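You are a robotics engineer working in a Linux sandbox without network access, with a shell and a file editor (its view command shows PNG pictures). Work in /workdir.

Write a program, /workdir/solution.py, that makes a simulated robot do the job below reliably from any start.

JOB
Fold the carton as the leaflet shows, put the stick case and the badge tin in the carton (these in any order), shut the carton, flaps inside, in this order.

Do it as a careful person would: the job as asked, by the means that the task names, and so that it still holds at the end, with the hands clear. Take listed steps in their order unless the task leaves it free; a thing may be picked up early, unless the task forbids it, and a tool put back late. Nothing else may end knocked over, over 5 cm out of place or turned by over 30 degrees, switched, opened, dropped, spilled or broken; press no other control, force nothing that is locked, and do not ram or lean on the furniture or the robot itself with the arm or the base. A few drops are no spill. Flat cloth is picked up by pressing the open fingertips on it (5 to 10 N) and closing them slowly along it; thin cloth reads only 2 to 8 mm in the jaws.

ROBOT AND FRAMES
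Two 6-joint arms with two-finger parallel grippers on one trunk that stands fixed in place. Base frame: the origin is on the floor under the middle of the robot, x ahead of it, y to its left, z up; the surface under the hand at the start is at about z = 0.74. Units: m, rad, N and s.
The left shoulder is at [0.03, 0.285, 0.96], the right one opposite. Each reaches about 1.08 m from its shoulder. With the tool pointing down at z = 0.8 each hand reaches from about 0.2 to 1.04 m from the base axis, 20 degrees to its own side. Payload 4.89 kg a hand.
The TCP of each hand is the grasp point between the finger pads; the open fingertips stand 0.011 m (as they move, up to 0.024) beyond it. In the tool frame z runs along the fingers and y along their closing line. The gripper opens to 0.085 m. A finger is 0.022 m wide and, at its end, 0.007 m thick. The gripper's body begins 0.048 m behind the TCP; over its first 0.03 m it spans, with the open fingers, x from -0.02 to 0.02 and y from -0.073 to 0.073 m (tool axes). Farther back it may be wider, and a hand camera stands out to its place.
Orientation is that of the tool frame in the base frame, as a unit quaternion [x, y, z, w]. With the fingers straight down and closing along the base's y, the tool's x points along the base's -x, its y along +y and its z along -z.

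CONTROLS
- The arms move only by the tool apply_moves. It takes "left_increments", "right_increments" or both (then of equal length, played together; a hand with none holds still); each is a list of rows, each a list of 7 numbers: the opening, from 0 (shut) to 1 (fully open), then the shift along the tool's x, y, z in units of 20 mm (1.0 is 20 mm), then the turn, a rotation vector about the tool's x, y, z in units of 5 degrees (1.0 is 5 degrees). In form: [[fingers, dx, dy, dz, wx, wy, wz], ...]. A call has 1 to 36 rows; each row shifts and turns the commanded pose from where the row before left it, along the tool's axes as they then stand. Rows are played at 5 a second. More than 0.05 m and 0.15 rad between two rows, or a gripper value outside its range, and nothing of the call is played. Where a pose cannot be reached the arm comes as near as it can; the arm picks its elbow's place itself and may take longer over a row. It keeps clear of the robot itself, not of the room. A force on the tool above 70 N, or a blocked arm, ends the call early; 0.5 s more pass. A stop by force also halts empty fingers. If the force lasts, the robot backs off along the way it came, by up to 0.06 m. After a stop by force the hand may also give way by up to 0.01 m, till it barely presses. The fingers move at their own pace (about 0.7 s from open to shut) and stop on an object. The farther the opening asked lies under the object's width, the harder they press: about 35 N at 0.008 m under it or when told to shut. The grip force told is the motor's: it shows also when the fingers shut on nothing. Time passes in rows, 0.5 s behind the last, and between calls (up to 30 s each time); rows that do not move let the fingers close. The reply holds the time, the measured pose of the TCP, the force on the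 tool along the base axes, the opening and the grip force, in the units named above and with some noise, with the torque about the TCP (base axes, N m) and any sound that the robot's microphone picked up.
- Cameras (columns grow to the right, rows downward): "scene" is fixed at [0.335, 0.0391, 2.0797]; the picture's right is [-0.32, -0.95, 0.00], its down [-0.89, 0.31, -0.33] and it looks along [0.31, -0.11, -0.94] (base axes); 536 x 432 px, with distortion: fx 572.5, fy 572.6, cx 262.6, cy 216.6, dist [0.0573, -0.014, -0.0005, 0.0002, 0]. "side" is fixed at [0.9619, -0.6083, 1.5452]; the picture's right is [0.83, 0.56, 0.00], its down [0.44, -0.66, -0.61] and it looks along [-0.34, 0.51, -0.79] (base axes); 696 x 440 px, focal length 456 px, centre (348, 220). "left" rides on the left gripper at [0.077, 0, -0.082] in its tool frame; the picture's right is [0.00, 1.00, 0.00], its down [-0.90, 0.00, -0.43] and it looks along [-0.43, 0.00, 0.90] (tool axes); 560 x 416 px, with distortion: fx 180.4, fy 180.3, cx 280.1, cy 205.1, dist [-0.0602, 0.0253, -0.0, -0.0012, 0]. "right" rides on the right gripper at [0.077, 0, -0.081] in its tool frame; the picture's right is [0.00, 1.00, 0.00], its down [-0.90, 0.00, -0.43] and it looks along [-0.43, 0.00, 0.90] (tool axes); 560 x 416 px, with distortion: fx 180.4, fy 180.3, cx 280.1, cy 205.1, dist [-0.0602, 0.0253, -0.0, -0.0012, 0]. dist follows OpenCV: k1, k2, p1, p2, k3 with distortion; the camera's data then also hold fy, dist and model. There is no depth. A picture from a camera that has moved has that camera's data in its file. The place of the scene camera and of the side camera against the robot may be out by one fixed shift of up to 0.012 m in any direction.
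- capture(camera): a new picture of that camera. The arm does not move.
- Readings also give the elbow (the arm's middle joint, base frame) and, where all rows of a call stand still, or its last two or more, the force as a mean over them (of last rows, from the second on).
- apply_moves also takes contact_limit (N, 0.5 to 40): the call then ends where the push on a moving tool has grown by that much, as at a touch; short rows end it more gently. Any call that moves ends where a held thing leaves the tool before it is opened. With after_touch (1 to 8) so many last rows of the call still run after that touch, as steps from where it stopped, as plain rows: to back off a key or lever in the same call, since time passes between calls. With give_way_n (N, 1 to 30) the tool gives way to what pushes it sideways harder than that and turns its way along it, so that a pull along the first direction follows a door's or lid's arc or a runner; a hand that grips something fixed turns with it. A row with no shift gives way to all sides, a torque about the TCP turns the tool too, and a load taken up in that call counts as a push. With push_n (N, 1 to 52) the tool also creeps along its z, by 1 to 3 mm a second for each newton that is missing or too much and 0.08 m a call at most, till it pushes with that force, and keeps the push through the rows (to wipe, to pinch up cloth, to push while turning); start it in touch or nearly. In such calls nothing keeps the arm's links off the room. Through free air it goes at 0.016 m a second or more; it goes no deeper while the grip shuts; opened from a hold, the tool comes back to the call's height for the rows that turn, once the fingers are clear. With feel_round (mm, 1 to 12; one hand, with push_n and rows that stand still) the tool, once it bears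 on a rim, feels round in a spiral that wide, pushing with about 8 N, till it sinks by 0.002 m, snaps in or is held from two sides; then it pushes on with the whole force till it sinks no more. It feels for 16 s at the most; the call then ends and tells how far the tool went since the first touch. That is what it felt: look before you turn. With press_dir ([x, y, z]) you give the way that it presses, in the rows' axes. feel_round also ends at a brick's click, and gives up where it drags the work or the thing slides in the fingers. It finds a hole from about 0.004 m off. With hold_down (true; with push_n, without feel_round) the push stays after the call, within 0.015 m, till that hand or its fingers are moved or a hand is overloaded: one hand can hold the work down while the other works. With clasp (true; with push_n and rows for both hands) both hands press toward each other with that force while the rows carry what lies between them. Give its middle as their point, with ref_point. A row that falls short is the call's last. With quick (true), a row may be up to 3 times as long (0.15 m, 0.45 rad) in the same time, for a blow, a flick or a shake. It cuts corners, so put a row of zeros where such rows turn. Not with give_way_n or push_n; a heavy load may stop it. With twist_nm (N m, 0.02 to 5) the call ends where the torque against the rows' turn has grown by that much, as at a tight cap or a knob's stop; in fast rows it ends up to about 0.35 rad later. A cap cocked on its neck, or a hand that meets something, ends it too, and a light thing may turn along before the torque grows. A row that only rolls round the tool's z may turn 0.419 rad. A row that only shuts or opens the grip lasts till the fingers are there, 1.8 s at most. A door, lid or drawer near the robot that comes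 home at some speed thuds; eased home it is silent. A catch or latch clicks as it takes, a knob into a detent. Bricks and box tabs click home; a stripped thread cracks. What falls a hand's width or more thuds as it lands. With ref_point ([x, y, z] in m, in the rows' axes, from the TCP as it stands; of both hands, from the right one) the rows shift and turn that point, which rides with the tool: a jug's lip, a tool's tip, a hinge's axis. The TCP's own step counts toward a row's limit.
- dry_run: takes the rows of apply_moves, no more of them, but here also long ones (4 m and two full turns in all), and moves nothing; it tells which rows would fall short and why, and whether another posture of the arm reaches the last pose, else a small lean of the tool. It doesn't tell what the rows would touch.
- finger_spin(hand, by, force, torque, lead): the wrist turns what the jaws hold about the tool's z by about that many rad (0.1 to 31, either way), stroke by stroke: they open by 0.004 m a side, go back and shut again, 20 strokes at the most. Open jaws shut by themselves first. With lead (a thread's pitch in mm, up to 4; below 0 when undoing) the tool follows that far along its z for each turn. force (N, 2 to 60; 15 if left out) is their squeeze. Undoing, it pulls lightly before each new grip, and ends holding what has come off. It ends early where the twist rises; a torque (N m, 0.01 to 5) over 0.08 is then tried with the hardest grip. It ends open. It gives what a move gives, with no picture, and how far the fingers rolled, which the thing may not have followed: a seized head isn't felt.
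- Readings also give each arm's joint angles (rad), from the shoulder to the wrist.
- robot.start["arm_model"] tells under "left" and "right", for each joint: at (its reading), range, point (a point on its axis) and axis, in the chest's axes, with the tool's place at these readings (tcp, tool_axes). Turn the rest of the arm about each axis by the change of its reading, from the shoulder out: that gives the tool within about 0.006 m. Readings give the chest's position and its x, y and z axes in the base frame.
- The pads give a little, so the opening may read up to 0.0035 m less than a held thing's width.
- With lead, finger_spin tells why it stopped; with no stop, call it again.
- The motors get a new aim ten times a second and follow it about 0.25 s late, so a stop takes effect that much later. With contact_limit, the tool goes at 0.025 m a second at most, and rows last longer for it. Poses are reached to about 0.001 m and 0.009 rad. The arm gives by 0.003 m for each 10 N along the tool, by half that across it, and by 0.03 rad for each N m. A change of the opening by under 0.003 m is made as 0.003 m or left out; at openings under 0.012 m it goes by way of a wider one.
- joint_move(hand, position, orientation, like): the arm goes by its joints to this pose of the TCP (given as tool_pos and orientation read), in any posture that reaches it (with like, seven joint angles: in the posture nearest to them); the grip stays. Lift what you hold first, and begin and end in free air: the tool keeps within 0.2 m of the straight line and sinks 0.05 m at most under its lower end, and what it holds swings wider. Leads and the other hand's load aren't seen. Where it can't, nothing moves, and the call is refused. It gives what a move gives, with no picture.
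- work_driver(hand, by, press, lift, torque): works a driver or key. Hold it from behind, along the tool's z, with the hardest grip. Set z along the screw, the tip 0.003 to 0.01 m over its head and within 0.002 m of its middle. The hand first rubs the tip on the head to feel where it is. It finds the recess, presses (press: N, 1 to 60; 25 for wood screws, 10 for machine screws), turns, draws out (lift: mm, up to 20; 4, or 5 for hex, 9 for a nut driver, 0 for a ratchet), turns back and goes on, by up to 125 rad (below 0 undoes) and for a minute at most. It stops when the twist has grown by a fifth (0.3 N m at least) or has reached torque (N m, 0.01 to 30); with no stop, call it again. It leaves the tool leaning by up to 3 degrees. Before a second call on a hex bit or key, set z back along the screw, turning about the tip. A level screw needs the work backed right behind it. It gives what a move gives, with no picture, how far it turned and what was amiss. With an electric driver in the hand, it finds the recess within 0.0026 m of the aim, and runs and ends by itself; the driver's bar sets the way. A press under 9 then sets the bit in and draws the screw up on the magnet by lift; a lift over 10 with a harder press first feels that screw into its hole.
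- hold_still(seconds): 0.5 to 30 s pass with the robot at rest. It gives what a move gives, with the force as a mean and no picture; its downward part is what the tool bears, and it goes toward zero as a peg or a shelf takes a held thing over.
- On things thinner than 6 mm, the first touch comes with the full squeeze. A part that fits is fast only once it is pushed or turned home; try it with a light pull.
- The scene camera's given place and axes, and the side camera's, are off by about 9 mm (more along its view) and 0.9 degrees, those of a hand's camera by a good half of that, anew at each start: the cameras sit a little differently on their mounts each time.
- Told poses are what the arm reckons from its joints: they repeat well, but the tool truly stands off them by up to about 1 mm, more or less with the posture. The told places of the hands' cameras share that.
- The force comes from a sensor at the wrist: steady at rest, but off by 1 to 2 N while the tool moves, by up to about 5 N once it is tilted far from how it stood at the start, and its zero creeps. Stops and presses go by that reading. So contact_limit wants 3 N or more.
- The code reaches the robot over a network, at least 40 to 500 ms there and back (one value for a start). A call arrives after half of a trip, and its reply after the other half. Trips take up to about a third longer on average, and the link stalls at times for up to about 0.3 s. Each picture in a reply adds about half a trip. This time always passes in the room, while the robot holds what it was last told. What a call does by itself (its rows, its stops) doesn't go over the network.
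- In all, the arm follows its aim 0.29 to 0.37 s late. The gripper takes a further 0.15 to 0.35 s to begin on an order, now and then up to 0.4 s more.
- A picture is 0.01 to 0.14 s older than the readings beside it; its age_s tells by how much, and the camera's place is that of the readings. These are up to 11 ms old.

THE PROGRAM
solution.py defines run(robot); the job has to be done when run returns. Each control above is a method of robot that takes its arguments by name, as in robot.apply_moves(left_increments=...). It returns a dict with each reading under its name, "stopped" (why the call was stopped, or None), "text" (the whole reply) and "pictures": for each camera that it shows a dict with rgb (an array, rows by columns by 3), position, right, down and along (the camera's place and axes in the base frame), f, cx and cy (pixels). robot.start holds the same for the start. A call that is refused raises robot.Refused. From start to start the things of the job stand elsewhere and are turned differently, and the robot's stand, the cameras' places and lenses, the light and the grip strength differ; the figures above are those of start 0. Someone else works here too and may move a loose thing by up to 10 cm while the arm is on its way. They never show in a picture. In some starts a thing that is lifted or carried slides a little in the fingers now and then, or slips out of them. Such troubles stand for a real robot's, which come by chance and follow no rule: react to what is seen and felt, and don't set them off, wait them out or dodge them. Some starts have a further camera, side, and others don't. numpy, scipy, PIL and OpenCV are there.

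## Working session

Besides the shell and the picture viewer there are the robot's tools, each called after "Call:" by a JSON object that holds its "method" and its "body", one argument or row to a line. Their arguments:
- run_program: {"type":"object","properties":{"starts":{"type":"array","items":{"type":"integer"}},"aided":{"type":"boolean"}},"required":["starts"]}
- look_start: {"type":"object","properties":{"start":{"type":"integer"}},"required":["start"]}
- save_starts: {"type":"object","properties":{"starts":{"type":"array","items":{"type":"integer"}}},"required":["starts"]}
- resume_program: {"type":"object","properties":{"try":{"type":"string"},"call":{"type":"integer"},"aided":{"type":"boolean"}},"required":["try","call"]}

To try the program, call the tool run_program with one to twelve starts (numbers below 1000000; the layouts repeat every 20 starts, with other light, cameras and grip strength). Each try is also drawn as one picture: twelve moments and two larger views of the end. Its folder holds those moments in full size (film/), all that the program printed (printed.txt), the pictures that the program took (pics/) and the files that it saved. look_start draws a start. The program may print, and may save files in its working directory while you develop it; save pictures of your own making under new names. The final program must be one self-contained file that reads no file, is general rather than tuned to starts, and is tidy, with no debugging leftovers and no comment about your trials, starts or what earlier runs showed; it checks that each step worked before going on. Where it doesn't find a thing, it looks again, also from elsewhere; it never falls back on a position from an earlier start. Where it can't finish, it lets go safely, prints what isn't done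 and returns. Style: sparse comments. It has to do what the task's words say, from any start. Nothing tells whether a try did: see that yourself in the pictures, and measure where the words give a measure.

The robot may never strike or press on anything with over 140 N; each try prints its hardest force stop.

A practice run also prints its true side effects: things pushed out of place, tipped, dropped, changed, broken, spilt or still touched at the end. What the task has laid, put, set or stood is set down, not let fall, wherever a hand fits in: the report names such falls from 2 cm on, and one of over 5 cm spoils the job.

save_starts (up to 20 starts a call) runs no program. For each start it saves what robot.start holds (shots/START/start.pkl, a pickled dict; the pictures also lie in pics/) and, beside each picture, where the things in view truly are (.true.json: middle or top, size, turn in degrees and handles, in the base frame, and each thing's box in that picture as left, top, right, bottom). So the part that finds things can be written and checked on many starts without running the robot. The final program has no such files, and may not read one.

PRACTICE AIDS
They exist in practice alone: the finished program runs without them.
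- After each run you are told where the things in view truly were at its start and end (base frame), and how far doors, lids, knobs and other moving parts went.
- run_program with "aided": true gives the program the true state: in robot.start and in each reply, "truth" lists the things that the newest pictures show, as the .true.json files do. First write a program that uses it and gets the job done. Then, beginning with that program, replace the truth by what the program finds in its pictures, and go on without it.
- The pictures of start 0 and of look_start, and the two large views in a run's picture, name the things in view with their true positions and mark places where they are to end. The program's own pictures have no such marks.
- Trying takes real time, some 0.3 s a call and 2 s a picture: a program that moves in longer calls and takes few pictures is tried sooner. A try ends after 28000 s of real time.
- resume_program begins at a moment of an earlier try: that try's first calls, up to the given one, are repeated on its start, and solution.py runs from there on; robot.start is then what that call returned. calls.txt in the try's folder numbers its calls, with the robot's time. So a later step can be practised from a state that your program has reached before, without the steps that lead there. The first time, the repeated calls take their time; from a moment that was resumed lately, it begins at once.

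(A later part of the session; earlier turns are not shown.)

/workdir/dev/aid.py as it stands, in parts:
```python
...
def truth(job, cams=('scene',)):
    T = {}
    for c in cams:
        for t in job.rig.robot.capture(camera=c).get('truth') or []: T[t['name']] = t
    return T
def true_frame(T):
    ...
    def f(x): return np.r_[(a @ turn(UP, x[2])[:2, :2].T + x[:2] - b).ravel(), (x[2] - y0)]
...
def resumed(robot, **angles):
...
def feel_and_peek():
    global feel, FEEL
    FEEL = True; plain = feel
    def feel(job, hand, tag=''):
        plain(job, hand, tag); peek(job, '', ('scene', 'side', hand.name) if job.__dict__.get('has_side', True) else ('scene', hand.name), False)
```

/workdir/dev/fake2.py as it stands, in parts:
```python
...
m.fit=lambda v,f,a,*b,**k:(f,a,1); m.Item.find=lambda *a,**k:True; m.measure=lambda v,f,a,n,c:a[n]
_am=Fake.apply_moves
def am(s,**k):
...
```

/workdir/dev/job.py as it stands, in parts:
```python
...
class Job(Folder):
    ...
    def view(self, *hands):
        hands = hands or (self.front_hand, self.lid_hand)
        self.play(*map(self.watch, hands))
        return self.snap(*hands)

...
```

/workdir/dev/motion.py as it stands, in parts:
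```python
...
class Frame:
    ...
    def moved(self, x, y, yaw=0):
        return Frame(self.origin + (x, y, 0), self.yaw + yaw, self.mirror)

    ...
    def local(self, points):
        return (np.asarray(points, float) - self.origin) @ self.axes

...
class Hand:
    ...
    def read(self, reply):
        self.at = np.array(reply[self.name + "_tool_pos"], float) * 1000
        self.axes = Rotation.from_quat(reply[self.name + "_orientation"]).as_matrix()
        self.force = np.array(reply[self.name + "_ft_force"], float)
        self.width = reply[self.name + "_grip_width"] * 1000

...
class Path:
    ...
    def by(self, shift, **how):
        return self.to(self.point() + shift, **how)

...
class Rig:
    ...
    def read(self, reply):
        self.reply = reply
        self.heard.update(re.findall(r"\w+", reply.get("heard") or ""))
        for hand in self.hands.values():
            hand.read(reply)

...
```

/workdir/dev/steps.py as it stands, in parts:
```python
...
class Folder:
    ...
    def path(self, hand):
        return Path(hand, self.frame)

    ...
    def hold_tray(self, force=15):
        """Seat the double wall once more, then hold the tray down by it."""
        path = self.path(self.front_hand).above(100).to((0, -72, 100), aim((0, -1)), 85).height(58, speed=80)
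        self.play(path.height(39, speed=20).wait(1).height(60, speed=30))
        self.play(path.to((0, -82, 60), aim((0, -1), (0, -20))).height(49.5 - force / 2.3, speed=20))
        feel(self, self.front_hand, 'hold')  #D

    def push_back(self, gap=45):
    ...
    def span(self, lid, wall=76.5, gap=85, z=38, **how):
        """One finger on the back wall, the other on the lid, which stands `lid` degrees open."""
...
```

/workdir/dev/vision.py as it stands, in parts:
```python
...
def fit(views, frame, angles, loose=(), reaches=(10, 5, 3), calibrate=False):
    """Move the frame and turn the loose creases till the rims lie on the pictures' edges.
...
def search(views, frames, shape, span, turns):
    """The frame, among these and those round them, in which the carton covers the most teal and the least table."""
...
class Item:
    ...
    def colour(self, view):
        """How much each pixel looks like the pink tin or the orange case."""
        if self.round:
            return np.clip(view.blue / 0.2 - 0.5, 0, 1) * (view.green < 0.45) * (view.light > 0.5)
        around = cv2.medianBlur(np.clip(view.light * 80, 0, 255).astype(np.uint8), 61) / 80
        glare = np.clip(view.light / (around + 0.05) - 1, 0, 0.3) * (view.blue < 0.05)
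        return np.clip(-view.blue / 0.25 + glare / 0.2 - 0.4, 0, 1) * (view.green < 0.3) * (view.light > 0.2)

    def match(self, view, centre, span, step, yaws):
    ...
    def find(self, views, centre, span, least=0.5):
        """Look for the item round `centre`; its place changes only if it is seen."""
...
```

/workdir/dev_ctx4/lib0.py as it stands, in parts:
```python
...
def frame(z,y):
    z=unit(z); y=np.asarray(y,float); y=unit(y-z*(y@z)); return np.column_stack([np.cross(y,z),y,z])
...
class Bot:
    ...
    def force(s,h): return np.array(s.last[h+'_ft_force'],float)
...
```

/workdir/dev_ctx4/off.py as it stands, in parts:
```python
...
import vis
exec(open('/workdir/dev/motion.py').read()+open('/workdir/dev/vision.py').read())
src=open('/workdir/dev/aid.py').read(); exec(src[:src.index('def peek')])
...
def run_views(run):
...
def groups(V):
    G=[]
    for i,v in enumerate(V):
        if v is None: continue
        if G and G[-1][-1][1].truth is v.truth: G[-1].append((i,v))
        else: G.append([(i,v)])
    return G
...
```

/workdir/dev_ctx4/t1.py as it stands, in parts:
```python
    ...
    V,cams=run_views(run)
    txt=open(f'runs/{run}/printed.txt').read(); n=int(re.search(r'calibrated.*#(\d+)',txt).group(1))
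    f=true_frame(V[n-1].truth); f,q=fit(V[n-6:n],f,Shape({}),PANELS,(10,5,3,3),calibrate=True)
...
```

Call:
{"method": "run_program", "body": {
  "starts": [0,4,18],
  "aided": true
}}

```text
start 0: the program ran to its end; ended at 752 s after 332 calls; force stops 0; side effects: none; picture: runs/051_start0/film.png
truly, at the start (base frame, m): carton middle [0.649, -0.096, 0.741], turned -7.0 degrees; stick case middle [0.76, -0.41, 0.748], turned -81.0 degrees; carton inside top [0.65, -0.094, 0.743], turned -7.0 degrees; badge tin middle [0.843, 0.298, 0.748], turned 98.0 degrees; carton lid flap middle [0.686, 0.189, 0.741], turned to 0.0 degrees (shut 90.0, open 0.0); carton lid middle [0.674, 0.099, 0.741], turned to 0.0 degrees (shut 90.0, open 0.0); carton left lid wing middle [0.58, 0.114, 0.741], turned to 0.0 degrees (shut 90.0, open 0.0); carton right lid wing middle [0.769, 0.09, 0.741], turned to 0.0 degrees (shut 90.0, open 0.0); carton back wall middle [0.662, 0.004, 0.741], turned to -0.0 degrees (shut 90.0, open 0.0); carton left back ear middle [0.557, 0.017, 0.741], turned to 0.0 degrees (shut 90.0, open 0.0); carton right back ear middle [0.767, -0.01, 0.741], turned to 0.0 degrees (shut 90.0, open 0.0); carton left side middle [0.545, -0.083, 0.741], turned to -0.0 degrees (shut 90.0, open 0.0); carton right side middle [0.754, -0.109, 0.741], turned to -0.0 degrees (shut 90.0, open 0.0); carton inner wall middle [0.63, -0.25, 0.741], turned to 0.0 degrees (shut 90.0, open 0.0); carton wall top middle [0.633, -0.223, 0.741], turned to -0.0 degrees (shut 90.0, open 0.0); carton right front ear middle [0.741, -0.211, 0.741], turned to -0.0 degrees (shut 90.0, open 0.0)
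truly, at the end (base frame, m): carton middle [0.662, -0.109, 0.741], turned -2.0 degrees; stick case middle [0.64, -0.102, 0.751], turned -92.0 degrees; carton inside top [0.662, -0.108, 0.743], turned -2.0 degrees; badge tin middle [0.7, -0.109, 0.751], turned 96.0 degrees; carton wall top middle [0.66, -0.183, 0.79], turned to 85.8 degrees (shut 90.0, open 0.0); carton front wall middle [0.66, -0.186, 0.766], turned to 89.4 degrees (shut 90.0, open 0.0); carton inner wall middle [0.66, -0.179, 0.766], turned to 93.4 degrees (shut 90.0, open 0.0); carton left front ear middle [0.607, -0.181, 0.766], turned to 89.6 degrees (shut 90.0, open 0.0); carton right front ear middle [0.713, -0.184, 0.766], turned to 89.6 degrees (shut 90.0, open 0.0); carton left side middle [0.58, -0.107, 0.766], turned to 89.0 degrees (shut 90.0, open 0.0); carton right side middle [0.744, -0.112, 0.766], turned to 89.0 degrees (shut 90.0, open 0.0); carton lid flap middle [0.665, -0.035, 0.929], turned to 54.1 degrees (shut 90.0, open 0.0); carton left lid wing middle [0.588, -0.025, 0.849], turned to 89.6 degrees (shut 90.0, open 0.0); carton right lid wing middle [0.741, -0.03, 0.849], turned to 93.8 degrees (shut 90.0, open 0.0); carton lid middle [0.666, -0.009, 0.849], turned to 48.3 degrees (shut 90.0, open 0.0); carton left back ear middle [0.61, -0.032, 0.766], turned to 86.0 degrees (shut 90.0, open 0.0)
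truly, parts that move: carton lid flap turns from 90 (shut) to 0 (open) degrees: 0 at the start, 0 to 129.4 on the way, 54.1 at the end; carton lid turns from 90 (shut) to 0 (open) degrees: 0 at the start, -10.5 to 86.3 on the way, 48.3 at the end; carton left lid wing turns from 90 (shut) to 0 (open) degrees: 0 at the start, 0 to 162.8 on the way, 89.6 at the end; carton right lid wing turns from 90 (shut) to 0 (open) degrees: 0 at the start, 0 to 159.2 on the way, 93.8 at the end; carton back wall turns from 90 (shut) to 0 (open) degrees: -0 at the start, -1.1 to 90.6 on the way, 86.4 at the end; carton left back ear turns from 90 (shut) to 0 (open) degrees: 0 at the start, -27.9 to 137.8 on the way, 86 at the end; carton right back ear turns from 90 (shut) to 0 (open) degrees: 0 at the start, -20.8 to 136 on the way, 89.7 at the end; carton left side turns from 90 (shut) to 0 (open) degrees: -0 at the start, -0 to 146.6 on the way, 89 at the end
 q 0.96] t=322 #27 err [-1.3 -0.7 -0.1] at [664. -93.] -1.9  
    {'front': 51}
[look q 0.94] t=337 #28 err [-2.3  1.6  0.2] at [664. -93.] -2.0  
    pinch w 9.5 grip 13 [-4.4 -2.6  6.3]
    HEARD {'heard': 'click, click'}
    press [-8.2  5.3 31.9] {'click'}
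[look q 0.90] t=376 #30 err [0.  0.2 0.2] at [666. -94.] -1.9 sl=89 sr=89 efl=90 efr=90 fw=89 top=90 in=89 
[look q 0.91] t=376 #30 err [0.  0.2 0.2] at [666. -94.] -1.9  
    {'front': 90, 'top': 90, 'inner': 90}
== creasing the lid's flap and wings
[look q 0.95] t=393 #31 err [-0.2 -0.7  0.1] at [666. -94.] -1.9  
[look q 0.94] t=424 #33 err [0.1 1.  0.3] at [666. -94.] -1.7 flap=55 
[look q 0.94] t=424 #33 err [0.  1.  0.2] at [666. -94.] -1.7  
    {'flap': 57}
[look q 0.91] t=441 #34 err [-0.4 -0.8  0.1] at [666. -94.] -1.8  
[look q 0.91] t=476 #36 err [ 0.2  2.  -0.1] at [664. -95.] -1.8 wl=96 
[look q 0.91] t=476 #36 err [ 0.1  2.  -0.1] at [664. -95.] -1.8  
    {('wing', -1): 93}
[look q 0.94] t=492 #37 err [-1.  -0.7 -0.2] at [664. -95.] -1.8  
[look q 0.91] t=527 #39 err [0.  2.3 0.1] at [663. -95.] -1.6 wr=94 
[look q 0.94] t=527 #39 err [0.  2.  0.1] at [663. -95.] -1.6  
    {('wing', 1): 92}
== folding the back wall up
[badge tin close] score 0.84 err [2. 0. 4.] 
    grip w 50.5 34 N
[look q 0.94] t=555 #42 err [0.  2.2 0.1] at [663. -95.] -1.6  
[look q 0.89] t=570 #43 err [ 0.  -2.8  0.4] at [663. -95.] -1.6  
[look q 0.90] t=610 #45 err [0.  2.3 0.1] at [663. -84.] -1.6 top=81 in=98 bw=36 flap=52 wl=90 
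[look q 0.92] t=610 #45 err [0.  2.4 0.1] at [663. -84.] -1.6  
    {'back': 36}
== putting the stick case in
[stick case close] score 0.84 err [ 0. -1.  4.] 0
[stick case close] score 0.77 err [ 0. -2.  4.] -1
[stick case close] score 0.83 err [ 0. -2.  4.] 0
    grip w 39.9 35 N
[look q 0.91] t=660 #51 err [ 0.1  1.9 -0.2] at [663. -83.] -1.3 ebl=84 
[stick case loaded] score 0.83 err [-1.6 -3.7  1. ] 0
== putting the badge tin in
[badge tin close] score 0.85 err [-0.8  0.7  4. ] 
    grip w 50.9 35 N
[look q 0.91] t=692 #55 err [-0.1  2.  -0.3] at [663. -83.] -1.3  
[badge tin loaded] score 0.50 err [1.9 3.1 1. ] 
== shutting the carton
[free] t=722 ebl=90 ebr=90 top=86 in=93 bw=90 lid=51 | at [ 662.3 -103. ] -1.9 tilt 0
[nudged] t=732 lid=61 flap=124 | at [ 662.3 -105.3] -1.9 tilt 0
[look q 0.57] t=751 #59 err [-0.2  2.1 -0.4] at [ 662. -109.] -1.8 ebl=86 lid=48 flap=54 
[look q 0.62] t=751 #59 err [ 0.1  1.8 -0.2] at [ 662. -109.] -1.8  
    {'back': 19, 'lid': 88, 'flap': 88}

start 4: the program ran to its end; ended at 919 s after 440 calls; force stops 0; side effects: none; picture: runs/051_start4/film.png
truly, at the start (base frame, m): carton middle [0.847, 0.176, 0.741], turned 165.0 degrees; stick case middle [0.776, -0.277, 0.748], turned 160.0 degrees; carton inside top [0.847, 0.175, 0.743], turned 165.0 degrees; badge tin middle [0.798, 0.42, 0.748], turned -112.0 degrees; carton lid flap middle [0.774, -0.101, 0.741], turned to 0.0 degrees (shut 90.0, open 0.0); carton right lid wing middle [0.704, 0.008, 0.741], turned to 0.0 degrees (shut 90.0, open 0.0); carton lid middle [0.797, -0.013, 0.741], turned to 0.0 degrees (shut 90.0, open 0.0); carton left lid wing middle [0.889, -0.041, 0.741], turned to 0.0 degrees (shut 90.0, open 0.0); carton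 right back ear middle [0.72, 0.107, 0.741], turned to 0.0 degrees (shut 90.0, open 0.0); carton back wall middle [0.822, 0.079, 0.741], turned to -0.0 degrees (shut 90.0, open 0.0); carton right front ear middle [0.772, 0.302, 0.741], turned to -0.0 degrees (shut 90.0, open 0.0); carton left back ear middle [0.924, 0.053, 0.741], turned to 0.0 degrees (shut 90.0, open 0.0); carton right side middle [0.745, 0.203, 0.741], turned to -0.0 degrees (shut 90.0, open 0.0)
truly, at the end (base frame, m): carton middle [0.731, -0.044, 0.741], turned 180.0 degrees; stick case middle [0.701, -0.045, 0.751], turned 90.0 degrees; carton inside top [0.731, -0.045, 0.743], turned 180.0 degrees; badge tin middle [0.773, -0.042, 0.751], turned -115.0 degrees; carton right lid wing middle [0.653, -0.21, 0.827], turned to 89.8 degrees (shut 90.0, open 0.0); carton lid flap middle [0.729, -0.278, 0.87], turned to 52.5 degrees (shut 90.0, open 0.0); carton lid middle [0.73, -0.219, 0.81], turned to -0.8 degrees (shut 90.0, open 0.0); carton left lid wing middle [0.806, -0.211, 0.827], turned to 93.4 degrees (shut 90.0, open 0.0); carton right back ear middle [0.677, -0.118, 0.765], turned to 87.7 degrees (shut 90.0, open 0.0); carton wall top middle [0.731, 0.03, 0.79], turned to 82.9 degrees (shut 90.0, open 0.0); carton right side middle [0.65, -0.043, 0.766], turned to 91.6 degrees (shut 90.0, open 0.0); carton back wall middle [0.73, -0.14, 0.755], turned to 35.2 degrees (shut 90.0, open 0.0); carton right front ear middle [0.68, 0.03, 0.765], turned to 89.6 degrees (shut 90.0, open 0.0); carton front wall middle [0.731, 0.033, 0.766], turned to 89.4 degrees (shut 90.0, open 0.0); carton left back ear middle [0.786, -0.12, 0.766], turned to 83.9 degrees (shut 90.0, open 0.0); carton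 inner wall middle [0.731, 0.026, 0.767], turned to 96.1 degrees (shut 90.0, open 0.0)
truly, parts that move: carton lid flap turns from 90 (shut) to 0 (open) degrees: 0 at the start, -0.2 to 102.3 on the way, 52.5 at the end; carton right lid wing turns from 90 (shut) to 0 (open) degrees: 0 at the start, 0 to 159.6 on the way, 89.8 at the end; carton lid turns from 90 (shut) to 0 (open) degrees: 0 at the start, -8.3 to 0.3 on the way, -0.8 at the end; carton left lid wing turns from 90 (shut) to 0 (open) degrees: 0 at the start, 0 to 158.8 on the way, 93.4 at the end; carton right back ear turns from 90 (shut) to 0 (open) degrees: 0 at the start, -27.9 to 137.9 on the way, 87.7 at the end; carton back wall turns from 90 (shut) to 0 (open) degrees: -0 at the start, -1.1 to 87.1 on the way, 35.2 at the end; carton right front ear turns from 90 (shut) to 0 (open) degrees: -0 at the start, -27.9 to 139.7 on the way, 89.6 at the end; carton left back ear turns from 90 (shut) to 0 (open) degrees: 0 at the start, -26.3 to 136.8 on the way, 83.9 at the end
=506 #43 err [ 0.6  1.4 -0. ] at [718. -28.] 0.0  
    {('wing', -1): 95}
[look q 0.94] t=520 #44 err [ 0.3  0.8 -0.1] at [718. -28.] 0.1  
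[look q 0.93] t=554 #46 err [1.2 1.5 0.1] at [717. -28.] -0.5 wl=94 
[look q 0.92] t=554 #46 err [1.2 1.8 0.1] at [717. -28.] -0.5  
    {('wing', 1): 92}
== folding the back wall up
[stick case close] score 0.69 err [ 0.8 -0.1  4. ] 1
    grip w 40.5 38 N
[look q 0.93] t=582 #49 err [0.9 1.8 0.1] at [717. -28.] -0.5  
SHORT right at [ 702. -320.  881.] [-1.9  1.1  1.3] [-0.3  0.3 -0.2] play
[look q 0.93] t=596 #50 err [ 0.7 -1.2  0. ] at [717. -28.] -0.5  
[look q 0.90] t=635 #52 err [0.7 1.7 0. ] at [716. -40.] -0.2 top=83 in=96 bw=35 flap=52 wr=90 
[look q 0.91] t=635 #52 err [ 0.5  2.1 -0.1] at [716. -40.] -0.2  
    {'back': 36}
== putting the stick case in
[stick case close] score 0.84 err [-1.7 -0.3  4. ] -1
    grip w 40.5 38 N
[look q 0.90] t=669 #56 err [1.1 1.  0.1] at [716. -40.] -0.3 ebr=84 
[stick case loaded] score 0.41 err [1.6 8.5 1. ] 1
[stick case close] score 0.58 err [ 0.6 -4.5  1. ] -2
    grip w 39.9 39 N
[look q 0.89] t=700 #60 err [1.2 1.4 0. ] at [724. -41.] -0.1 ebr=85 
[stick case loaded] score 0.35 err [ 1.6 12.   1. ] -1
[stick case close] score 0.63 err [-0.4  0.   1. ] 1
[stick case close] score 0.57 err [-0.4 -7.   1. ] -2
[stick case close] score 0.63 err [-0.4  1.   1. ] 1
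[stick case close] score 0.57 err [ 0.6 -5.   1. ] -1
    grip w 39.9 38 N
[look q 0.90] t=776 #67 err [0.8 1.5 0.3] at [723. -41.] 0.3 sr=92 ebr=88 
[stick case loaded] score 0.40 err [ 1.2 11.3  1. ] -1
[stick case close] score 0.67 err [-0.8 -0.7  1. ] 0
    grip w 39.9 38 N
[look q 0.92] t=807 #71 err [1.3 1.1 0.3] at [730. -42.] -0.3  
[stick case loaded] score 0.76 err [0.2 2.1 1. ] 1
== putting the badge tin in
[badge tin close] score 0.77 err [-1. -3.  4.] 
    grip w 51.3 38 N
[look q 0.91] t=838 #75 err [1.2 1.1 0.3] at [730. -42.] -0.3  
[badge tin loaded] score 0.37 err [ 5.7 10.2  1. ] 
[badge tin close] score 0.58 err [-5.3 -0.8  1. ] 
    grip w 50.7 38 N
[look q 0.91] t=865 #79 err [1.2 1.2 0.2] at [730. -41.] -0.3  
[badge tin loaded] score 0.34 err [ 3.3 -5.4  1. ] 
[badge tin close] score 0.48 err [-4.7  1.6  1. ] 
    grip w 50.7 39 N
[look q 0.88] t=893 #83 err [1.8 1.5 0.5] at [731. -44.] -0.3  
[badge tin loaded] score 0.27 err [-8.3 -0.2  1. ] 
[badge tin close] score 0.35 err [-8.3 -0.2  1. ] 
Stopped: the badge tin is not to be seen. Not done: putting the badge tin in; shutting the carton.

start 18: the program ran to its end; ended at 772 s after 360 calls; force stops 0; side effects: none; picture: runs/051_start18/film.png
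truly, at the start (base frame, m): carton middle [0.719, 0.034, 0.741], turned 131.0 degrees; stick case middle [0.735, -0.339, 0.748], turned 140.0 degrees; carton inside top [0.718, 0.033, 0.743], turned 131.0 degrees; badge tin middle [0.841, 0.3, 0.748], turned 81.0 degrees; carton lid flap middle [0.502, -0.154, 0.741], turned to 0.0 degrees (shut 90.0, open 0.0); carton left lid wing middle [0.631, -0.168, 0.741], turned to 0.0 degrees (shut 90.0, open 0.0); carton lid middle [0.571, -0.094, 0.741], turned to -0.0 degrees (shut 90.0, open 0.0); carton right front ear middle [0.728, 0.181, 0.741], turned to -0.0 degrees (shut 90.0, open 0.0); carton right lid wing middle [0.506, -0.024, 0.741], turned to 0.0 degrees (shut 90.0, open 0.0); carton right side middle [0.65, 0.114, 0.741], turned to 0.0 degrees (shut 90.0, open 0.0); carton back wall middle [0.643, -0.032, 0.741], turned to -0.0 degrees (shut 90.0, open 0.0); carton left back ear middle [0.712, -0.111, 0.741], turned to 0.0 degrees (shut 90.0, open 0.0); carton right back ear middle [0.574, 0.048, 0.741], turned to 0.0 degrees (shut 90.0, open 0.0); carton front wall middle [0.795, 0.1, 0.741], turned to -0.0 degrees (shut 90.0, open 0.0); carton wall top middle [0.816, 0.118, 0.741], turned to -0.0 degrees (shut 90.0, open 0.0); carton inner wall middle [0.836, 0.135, 0.741], turned to 0.0 degrees (shut 90.0, open 0.0)
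truly, at the end (base frame, m): carton middle [0.656, 0.029, 0.741], turned 179.0 degrees; stick case middle [0.625, 0.034, 0.751], turned 89.0 degrees; carton inside top [0.656, 0.027, 0.743], turned 179.0 degrees; badge tin middle [0.841, 0.3, 0.748], turned 81.0 degrees; carton lid flap middle [0.651, -0.206, 0.87], turned to 52.3 degrees (shut 90.0, open 0.0); carton wall top middle [0.658, 0.102, 0.79], turned to 82.5 degrees (shut 90.0, open 0.0); carton right side middle [0.575, 0.031, 0.766], turned to 91.6 degrees (shut 90.0, open 0.0); carton inner wall middle [0.658, 0.099, 0.767], turned to 96.6 degrees (shut 90.0, open 0.0); carton right front ear middle [0.606, 0.103, 0.765], turned to 89.6 degrees (shut 90.0, open 0.0); carton front wall middle [0.658, 0.106, 0.766], turned to 89.5 degrees (shut 90.0, open 0.0); carton right back ear middle [0.601, -0.044, 0.765], turned to 87.7 degrees (shut 90.0, open 0.0); carton left front ear middle [0.71, 0.101, 0.766], turned to 89.7 degrees (shut 90.0, open 0.0); carton left side middle [0.738, 0.027, 0.766], turned to 88.8 degrees (shut 90.0, open 0.0); carton back wall middle [0.654, -0.067, 0.755], turned to 35.3 degrees (shut 90.0, open 0.0); carton left back ear middle [0.71, -0.048, 0.766], turned to 83.8 degrees (shut 90.0, open 0.0); carton right lid wing middle [0.575, -0.136, 0.827], turned to 89.6 degrees (shut 90.0, open 0.0)
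truly, parts that move: carton lid flap turns from 90 (shut) to 0 (open) degrees: 0 at the start, 0 to 101.7 on the way, 52.3 at the end; carton left lid wing turns from 90 (shut) to 0 (open) degrees: 0 at the start, 0 to 159.7 on the way, 94.1 at the end; carton lid turns from 90 (shut) to 0 (open) degrees: -0 at the start, -8.7 to 0.3 on the way, -0.8 at the end; carton right front ear turns from 90 (shut) to 0 (open) degrees: -0 at the start, -41.9 to 138.9 on the way, 89.6 at the end; carton right lid wing turns from 90 (shut) to 0 (open) degrees: 0 at the start, 0 to 160.3 on the way, 89.6 at the end; carton right side turns from 90 (shut) to 0 (open) degrees: 0 at the start, 0 to 149.9 on the way, 91.6 at the end; carton back wall turns from 90 (shut) to 0 (open) degrees: -0 at the start, -1.4 to 87.5 on the way, 35.3 at the end; carton left back ear turns from 90 (shut) to 0 (open) degrees: 0 at the start, -23.4 to 136.9 on the way, 83.8 at the end
7 #34 err [-0.3  0.7 -0. ] at [656.  40.] -1.9  
    {'front': 50}
[look q 0.93] t=372 #35 err [-1.3  0.5  0.3] at [656.  40.] -1.9  
    pinch w 9.7 grip 12 [-6.8  2.3  6.1]
    HEARD {'heard': 'click, click'}
    press [-8.3 -3.8 32.3] {'click'}
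[look q 0.96] t=407 #37 err [0.2 1.1 0.2] at [658.  41.] -1.9 sl=89 sr=89 efl=90 efr=90 fw=89 top=90 in=89 
[look q 0.97] t=407 #37 err [0.2 1.1 0.2] at [658.  41.] -1.9  
    {'front': 90, 'top': 90, 'inner': 90}
== creasing the lid's flap and wings
[look q 0.97] t=422 #38 err [-0.6  1.   0. ] at [658.  41.] -1.9  
[look q 0.95] t=452 #40 err [0.2 1.2 0.2] at [657.  42.] -2.1 flap=55 
[look q 0.95] t=452 #40 err [0.2 1.2 0.2] at [657.  42.] -2.1  
    {'flap': 55}
[look q 0.94] t=468 #41 err [-0.5  1.   0. ] at [657.  42.] -2.1  
[look q 0.95] t=500 #43 err [0.3 1.6 0.1] at [655.  43.] -2.1 wr=95 
[look q 0.96] t=500 #43 err [0.2 1.4 0.1] at [655.  43.] -2.1  
    {('wing', -1): 90}
[look q 0.87] t=516 #44 err [0.3 1.  0.2] at [655.  43.] -2.1  
[look q 0.96] t=549 #46 err [0.5 0.9 0.3] at [654.  44.] -2.7 wl=94 
[look q 0.97] t=549 #46 err [0.5 1.4 0.2] at [654.  44.] -2.7  
    {('wing', 1): 93}
== folding the back wall up
[stick case close] score 0.69 err [-0.5 -0.8  4. ] -1
    grip w 40.5 31 N
[look q 0.95] t=577 #49 err [0.4 1.3 0.3] at [654.  44.] -2.7  
[look q 1.00] t=591 #50 err [ 0.1 -0.5  0.2] at [654.  44.] -2.6  
[look q 0.87] t=630 #52 err [ 0.9  2.  -0.2] at [652.  31.] -1.7 top=82 in=97 bw=35 flap=52 wr=90 
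[look q 0.91] t=630 #52 err [0.3 2.  0.3] at [652.  31.] -1.7  
    {'back': 36}
== putting the stick case in
[stick case close] score 0.82 err [ 1.7 -0.5  4. ] -1
    grip w 40.0 31 N
[look q 0.94] t=664 #56 err [0.6 0.9 0.4] at [652.  30.] -1.5 ebr=84 
[stick case loaded] score 0.54 err [ -1.7 -27.6   1. ] 2
[stick case close] score 0.61 err [ 0.3 -3.6  1. ] -1
    grip w 40.0 31 N
[look q 0.92] t=695 #60 err [0.7 0.8 0.5] at [660.  28.] -1.8 sr=92 ebr=88 
[stick case loaded] score 0.51 err [ -2.  -29.1   1. ] 3
[stick case close] score 0.62 err [ 0.  -4.1  1. ] 0
[stick case close] score 0.58 err [-2.  -8.1  1. ] 1
[stick case close] score 0.71 err [1.  1.9 1. ] 0
[stick case close] score 0.75 err [0.  1.9 1. ] -1
[stick case close] score 0.74 err [1.  1.9 1. ] -1
[stick case close] score 0.74 err [1.  1.9 1. ] -1
[stick case close] score 0.75 err [0.  1.9 1. ] -1
Stopped: the stick case cannot be carried. Not done: putting the stick case in; putting the badge tin in; shutting the carton.
```

```bash
cd /workdir
awk '$2>548 && $2<705' runs/051_start0/calls.txt | tr '\n' ';' | sed 's/apply_moves/a/g; s/ s / /g'
cat > dev/y6.py <<'EOF'
def run(robot):
    j=self=resumed(robot); j.has_side=False; feel_and_peek(); F,L=j.front_hand,j.lid_hand
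    j.locked=True
    j.frame=j.frame.moved(0,2*j.frame.mirror)
    _p=j.play
    def play(*a,**k):
        r=_p(*a,**k); T=truth(j); t=true_frame(T) if 'carton' in T else None
        print(sys._getframe(1).f_code.co_name, 'F',F.force@j.frame.axes,'L',L.force@j.frame.axes, t and j.frame.local(t.origin)[:2], 'tilt',T.get('carton',{}).get('tilt'),[T.get('carton '+n,{}).get('now') for n in('back wall','lid','lid flap')]); return r
    j.play=play
    global feel
    feel=lambda *a:None
    j.hold_tray(); j.push_back(); j.span(30,gap=45,z=28); j.span(28,z=28)
    j.play(j.path(F).by((0,0,4),speed=20))
    j.play(j.path(F).by((0,0,6),speed=20))
    j.play(j.path(F).by((0,-35,0),speed=40))
EOF
./mk y6.py
```

```text
239 550.6 a;240 554.0 a;241 555.2 hold_still;242 555.5 capture;243 555.8 capture;244 560.3 a;245 563.6 a;246 565.0 a;247 566.6 a;248 567.6 a;249 568.9 a;250 570.1 hold_still;251 570.3 capture;252 578.2 a;253 584.7 a;254 595.4 hold_still;255 601.5 a;256 603.0 a;257 605.2 a;258 608.9 a;259 610.1 hold_still;260 610.4 capture;261 610.7 capture;262 615.1 a;263 616.3 hold_still;264 616.5 capture;265 617.9 a;266 621.0 a;267 624.2 a;268 625.7 a;269 626.9 hold_still;270 627.1 capture;271 628.9 a;272 630.1 hold_still;273 630.4 capture;274 632.4 a;275 635.3 a;276 638.1 a;277 643.9 a;278 647.6 a;279 651.2 a;280 653.8 a;281 655.0 hold_still;282 655.3 capture;283 659.2 a;284 660.5 hold_still;285 660.7 capture;286 661.0 capture;287 664.2 a;288 665.4 hold_still;289 665.6 capture;290 667.5 a;291 670.4 a;292 673.0 a;293 676.9 a;294 680.6 a;295 684.0 a;296 686.6 a;297 687.9 hold_still;298 688.1 capture;299 690.3 a;300 691.5 hold_still;301 691.7 capture;302 692.1 capture;303 699.4 a;304 701.9 a;
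```

```bash
cd /workdir && python3 - <<'EOF'
exec(open('/workdir/dev/off.py').read())
ims=[]
for run,ids in (('051_start4',(53,56,57,72,75,76)),('051_start18',(53,56,57)),('051_start0',(48,52,50))):
    fs=[f for f in sorted(glob.glob(f'runs/{run}/pics/*.png')) if not f.split('/')[-1].startswith('000')]
    for i in ids: ims.append(cv2.imread(fs[i])[30:330,100:460])
cv2.imwrite('pics/t.png',np.vstack([np.hstack(ims[k:k+4]) for k in (0,4,8)]))
EOF
```

```text
(no output)
```

View /workdir/pics/t.png

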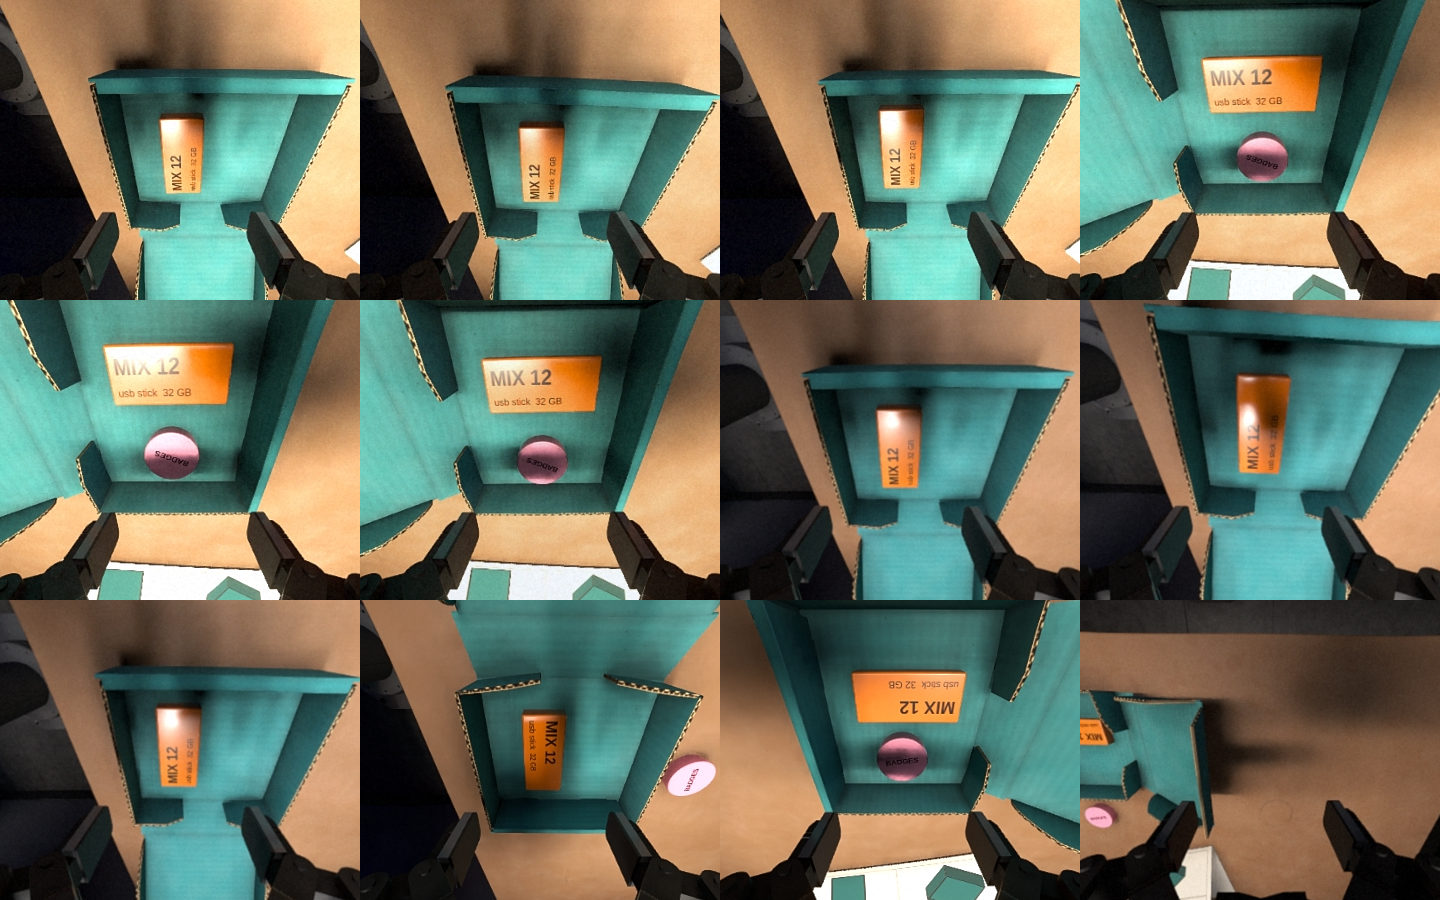

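Call:
{"method": "resume_program", "body": {
  "try": "051_start0",
  "call": 300,
  "aided": true
}}

```text
start 0: the program ran to its end; ended at 729 s after 31 calls; force stops 0; side effects: promo lid is still touched; picture: runs/052_start0/film.png
truly, at the start (base frame, m): carton middle [0.649, -0.096, 0.741], turned -7.0 degrees; stick case middle [0.76, -0.41, 0.748], turned -81.0 degrees; carton inside top [0.65, -0.094, 0.743], turned -7.0 degrees; badge tin middle [0.843, 0.298, 0.748], turned 98.0 degrees; carton lid flap middle [0.686, 0.189, 0.741], turned to 0.0 degrees (shut 90.0, open 0.0); carton lid middle [0.674, 0.099, 0.741], turned to 0.0 degrees (shut 90.0, open 0.0); carton left lid wing middle [0.58, 0.114, 0.741], turned to 0.0 degrees (shut 90.0, open 0.0); carton right lid wing middle [0.769, 0.09, 0.741], turned to 0.0 degrees (shut 90.0, open 0.0); carton back wall middle [0.662, 0.004, 0.741], turned to -0.0 degrees (shut 90.0, open 0.0); carton left back ear middle [0.557, 0.017, 0.741], turned to 0.0 degrees (shut 90.0, open 0.0); carton right back ear middle [0.767, -0.01, 0.741], turned to 0.0 degrees (shut 90.0, open 0.0); carton left side middle [0.545, -0.083, 0.741], turned to -0.0 degrees (shut 90.0, open 0.0); carton right side middle [0.754, -0.109, 0.741], turned to -0.0 degrees (shut 90.0, open 0.0); carton inner wall middle [0.63, -0.25, 0.741], turned to 0.0 degrees (shut 90.0, open 0.0); carton wall top middle [0.633, -0.223, 0.741], turned to -0.0 degrees (shut 90.0, open 0.0); carton right front ear middle [0.741, -0.211, 0.741], turned to -0.0 degrees (shut 90.0, open 0.0)
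truly, at the end (base frame, m): carton middle [0.663, -0.093, 0.741], turned -2.0 degrees; stick case middle [0.64, -0.086, 0.751], turned -91.0 degrees; carton inside top [0.663, -0.091, 0.743], turned -2.0 degrees; badge tin middle [0.7, -0.093, 0.751], turned 97.0 degrees; carton wall top middle [0.661, -0.166, 0.79], turned to 85.9 degrees (shut 90.0, open 0.0); carton back wall middle [0.665, -0.016, 0.766], turned to 90.5 degrees (shut 90.0, open 0.0); carton front wall middle [0.661, -0.169, 0.766], turned to 89.4 degrees (shut 90.0, open 0.0); carton lid middle [0.663, -0.077, 0.828], turned to 56.8 degrees (shut 90.0, open 0.0); carton inner wall middle [0.661, -0.162, 0.766], turned to 93.3 degrees (shut 90.0, open 0.0); carton left back ear middle [0.61, -0.018, 0.766], turned to 90.0 degrees (shut 90.0, open 0.0); carton right back ear middle [0.72, -0.021, 0.766], turned to 90.0 degrees (shut 90.0, open 0.0); carton right front ear middle [0.714, -0.167, 0.766], turned to 89.6 degrees (shut 90.0, open 0.0); carton lid flap middle [0.661, -0.155, 0.86], turned to 51.3 degrees (shut 90.0, open 0.0); carton left front ear middle [0.608, -0.165, 0.766], turned to 89.6 degrees (shut 90.0, open 0.0); carton left lid wing middle [0.586, -0.087, 0.814], turned to 89.6 degrees (shut 90.0, open 0.0); carton right lid wing middle [0.739, -0.091, 0.814], turned to 93.8 degrees (shut 90.0, open 0.0)
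truly, parts that move: carton lid flap turns from 90 (shut) to 0 (open) degrees: 0 at the start, 0 to 99.7 on the way, 51.3 at the end; carton lid turns from 90 (shut) to 0 (open) degrees: 0 at the start, -10.5 to 59.3 on the way, 56.8 at the end; carton left lid wing turns from 90 (shut) to 0 (open) degrees: 0 at the start, 0 to 162.8 on the way, 89.6 at the end; carton right lid wing turns from 90 (shut) to 0 (open) degrees: 0 at the start, 0 to 159.2 on the way, 93.8 at the end; carton back wall turns from 90 (shut) to 0 (open) degrees: -0 at the start, -1.1 to 90.6 on the way, 90.5 at the end; carton left back ear turns from 90 (shut) to 0 (open) degrees: 0 at the start, -27.9 to 137.8 on the way, 90 at the end; carton right back ear turns from 90 (shut) to 0 (open) degrees: 0 at the start, -20.8 to 136 on the way, 90 at the end; carton left side turns from 90 (shut) to 0 (open) degrees: -0 at the start, -0 to 146.6 on the way, 89 at the end
[resumed] t=692 sl=89 sr=89 efl=90 efr=90 ebl=84 fw=90 top=81 in=98 lid=-1 flap=52 wl=90 wr=94 | at [662.7 -83.1] -1.3 tilt 0
hold_tray F [ 0.2  0.1 -1.1] L [ 0.  -0.1  0.3] [ 0.2 -2.1] tilt 0 [35.6, -1.3, 51.8]
hold_tray F [-3.2 -0.7 11.4] L [-0.3 -0.3  0.2] [ 0.2 -2.1] tilt 0 [35.6, -1.3, 51.8]
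push_back F [-1.8  0.3 11.1] L [1.  3.5 1.9] [ 0.4 -2.2] tilt 0 [51.6, 0.8, 51.8]
push_back F [-1.9 -0.5 11.2] L [1.2 4.5 1.5] [ 0.2 -2.1] tilt 0 [66.7, 1.0, None]
push_back F [-1.6 -0.8 11. ] L [-0.1  4.7  1.7] [ 0.2 -2.1] tilt 0 [76.7, 1.4, None]
push_back F [-1.7 -0.4 10.9] L [1.4 4.4 1.9] [ 0.2 -2.1] tilt 0 [86.0, 1.7, None]
push_back F [-1.2 -1.  10.4] L [0.7 8.5 4. ] [ 0.5 -2.1] tilt 0 [90.6, 11.8, None]
push_back F [-1.3 -1.3 10.8] L [2.6 9.  6. ] [ 0.5 -2.3] tilt 0 [90.6, 34.0, None]
span F [-1.1 -1.3 10.3] L [0.2 7.1 6.1] [ 0.4 -2.2] tilt 0 [90.6, 46.8, 51.8]
span F [-1.1 -1.5 10.6] L [-0.1  4.1  1.9] [ 0.4 -2.5] tilt 0 [90.5, 59.3, 51.7]
run F [ 0.2 -3.2  3.1] L [-0.7  4.4  2.5] [ 0.4 -2.5] tilt 0 [90.5, 59.2, 51.8]
run F [ 0.2 -1.7 -1.9] L [-0.2  4.9  3.9] [ 0.4 -3.2] tilt 0 [90.5, 58.0, 51.4]
run F [-0.7  0.5 -1.8] L [0.2 3.3 1.9] [  0.6 -11.5] tilt 0 [90.5, 56.8, 51.3]
```

```bash
cd /workdir && python3 - <<'EOF'
def edit(fn,pairs):
    s=open(fn).read()
    for a,b in pairs:
        assert s.count(a)==1,(fn,s.count(a),a); s=s.replace(a,b)
    open(fn,'w').write(s)
edit('dev/vision.py',[('''        if self.round:
            return np.clip(view.blue / 0.2 - 0.5, 0, 1) * (view.green < 0.45) * (view.light > 0.5)
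''','''        card = cv2.morphologyEx(view.teal.astype(np.uint8), cv2.MORPH_CLOSE, np.ones((5, 5), np.uint8))
        cv2.drawContours(card, cv2.findContours(card, cv2.RETR_EXTERNAL, cv2.CHAIN_APPROX_SIMPLE)[0], -1, 1, -1)
        on_card = card * (view.green < 0.55) * (view.light > 0.08)
        if self.round:
            return np.clip(view.blue / 0.2 - 0.5, 0, 1) * np.maximum((view.green < 0.45) * (view.light > 0.5), on_card)
'''),
("        return np.clip(-view.blue / 0.25 + glare / 0.2 - 0.4, 0, 1) * (view.green < 0.3) * (view.light > 0.2)\n",
"        return np.maximum(np.clip(-view.blue / 0.25 + glare / 0.2 - 0.4, 0, 1) * (view.green < 0.3) * (view.light > 0.2), on_card)\n")])
EOF
cat > dev/t3.py <<'EOF'
exec(open('/workdir/dev/off.py').read())
for run in sys.argv[1:]:
    V,cams=run_views(run)
    txt=open(f'runs/{run}/printed.txt').read(); n=int(re.search(r'calibrated.*#(\d+)',txt).group(1))
    f=true_frame(V[n-1].truth); fit(V[n-6:n],f,{},(),(10,5,3,3),calibrate=True)
    for it in (Item('stick case',88,40,0),Item('badge tin',51,51,0)):
        out=[]
        for g in groups(V):
            T=g[0][1].truth; t=T.get(it.name)
            if not t: continue
            c=np.array(t['centre'])*1000; views=[v for _,v in g]
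            if min(np.linalg.norm(v.position[:2]-c[:2]) for v in views)>(150 if len(g)==1 else 330): continue
            it.find(views,c+(20,-15,0),(120,120),-9)
            out.append('%d%s:%.2f/%.0f%s'%(g[0][0],'w'*(len(g)>1),it.score,np.linalg.norm((it.at-c)[:2]),'*'*int(c[2]>750)))
        print(run,it.name,' '.join(out))
EOF
python3 dev/t3.py 051_start0 051_start4 051_start18
```

```text
051_start0 stick case 2w:0.59/8 4w:0.60/8 6w:0.70/10 8w:0.62/8 10w:-0.00/156 13w:0.60/8 16w:0.60/8 19w:0.60/8 22w:0.61/7 25w:0.59/9 28w:0.61/7 31w:0.63/7 34w:0.63/6 37w:0.62/7 40w:0.61/7 43w:0.62/6 45:0.84/1 46:0.77/2 47:0.83/2 48:0.81/4* 49w:0.76/4* 51:0.02/151* 52:0.81/0* 53w:0.74/4* 57w:0.75/3*
051_start0 badge tin 2w:0.04/42 4w:0.06/36 6w:-0.01/150 8w:0.00/123 10w:0.00/147 13w:0.08/38 16w:0.07/38 19w:0.08/36 22w:0.07/37 25w:0.09/36 28w:0.66/5 31w:0.65/5 34w:0.66/6 37w:0.65/6 39:0.84/2 40w:0.62/13 43w:0.58/13 49w:0.66/10 51:0.85/1 52:0.78/2* 53w:0.67/6* 57w:0.70/5*
051_start4 stick case 0w:0.78/2 2w:0.70/2 4:0.86/1 7w:0.66/1 9w:0.66/1 11w:0.67/1 13w:-0.00/149 15w:0.63/5 17w:0.60/15 20w:0.65/1 23w:0.66/1 26w:0.66/1 29w:0.66/1 32w:0.66/1 35w:0.72/1 38w:0.73/1 41w:0.72/1 44w:0.72/1 46:0.69/1 47w:0.51/7 50w:0.46/9 52:0.84/2 53:0.79/4* 54w:0.76/3* 56:0.78/5* 57:0.79/5* 58w:0.76/3* 60:0.63/0* 61:0.77/5* 62:0.63/1* 63:0.77/5* 64:0.79/6* 65w:0.75/4* 67:0.67/1* 68:0.76/2* 69w:0.74/4* 72:0.84/1* 73w:0.73/4* 75:0.84/1* 76:0.83/1* 77w:0.74/4* 79:0.84/1* 80:0.84/1* 81w:0.73/5* 83:0.83/1* 84w:0.54/10* 86w:0.57/8* 90w:0.72/2*
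051_start4 badge tin 2w:0.35/10 5w:0.42/10 17w:-0.97/179 71:0.77/3 72:0.76/2* 73w:0.61/13* 75:0.77/3* 76:0.75/4* 77w:0.67/6* 79:0.75/3* 80:0.74/4* 81w:0.60/14* 83:0.71/5* 90w:0.62/6*
051_start18 stick case 0w:0.81/1 2w:0.62/7 4:0.85/1 5w:0.69/0 7w:0.69/0 9w:0.67/1 11w:0.68/1 13w:-0.00/142 15w:0.64/5 17w:0.62/15 20w:0.69/1 23w:0.68/0 26w:0.68/1 29w:0.68/1 32w:0.68/1 35w:0.74/1 38w:0.74/0 41w:0.74/1 44w:0.74/0 46:0.69/1 47w:0.49/16 50w:0.50/22 52:0.82/2 53:0.79/5* 54w:0.77/4* 56:0.81/3* 57:0.78/6* 58w:0.76/5* 60:0.82/4* 61:0.78/7* 62:0.71/2* 63:0.74/0* 64:0.74/1* 65:0.75/1* 66:0.75/2*
051_start18 badge tin 2w:0.25/127 5w:0.22/21 7w:0.52/11 9w:0.56/9 11w:0.59/10 13w:0.16/127 15w:0.26/128 17w:0.12/23 20w:0.56/9 23w:0.59/9 26w:0.58/9 29w:0.57/9 32w:0.58/9 35w:0.59/9 38w:0.58/9 41w:0.60/9 44w:0.60/8 47w:0.61/9 50w:0.63/9 54w:0.52/20 58w:0.53/20
```

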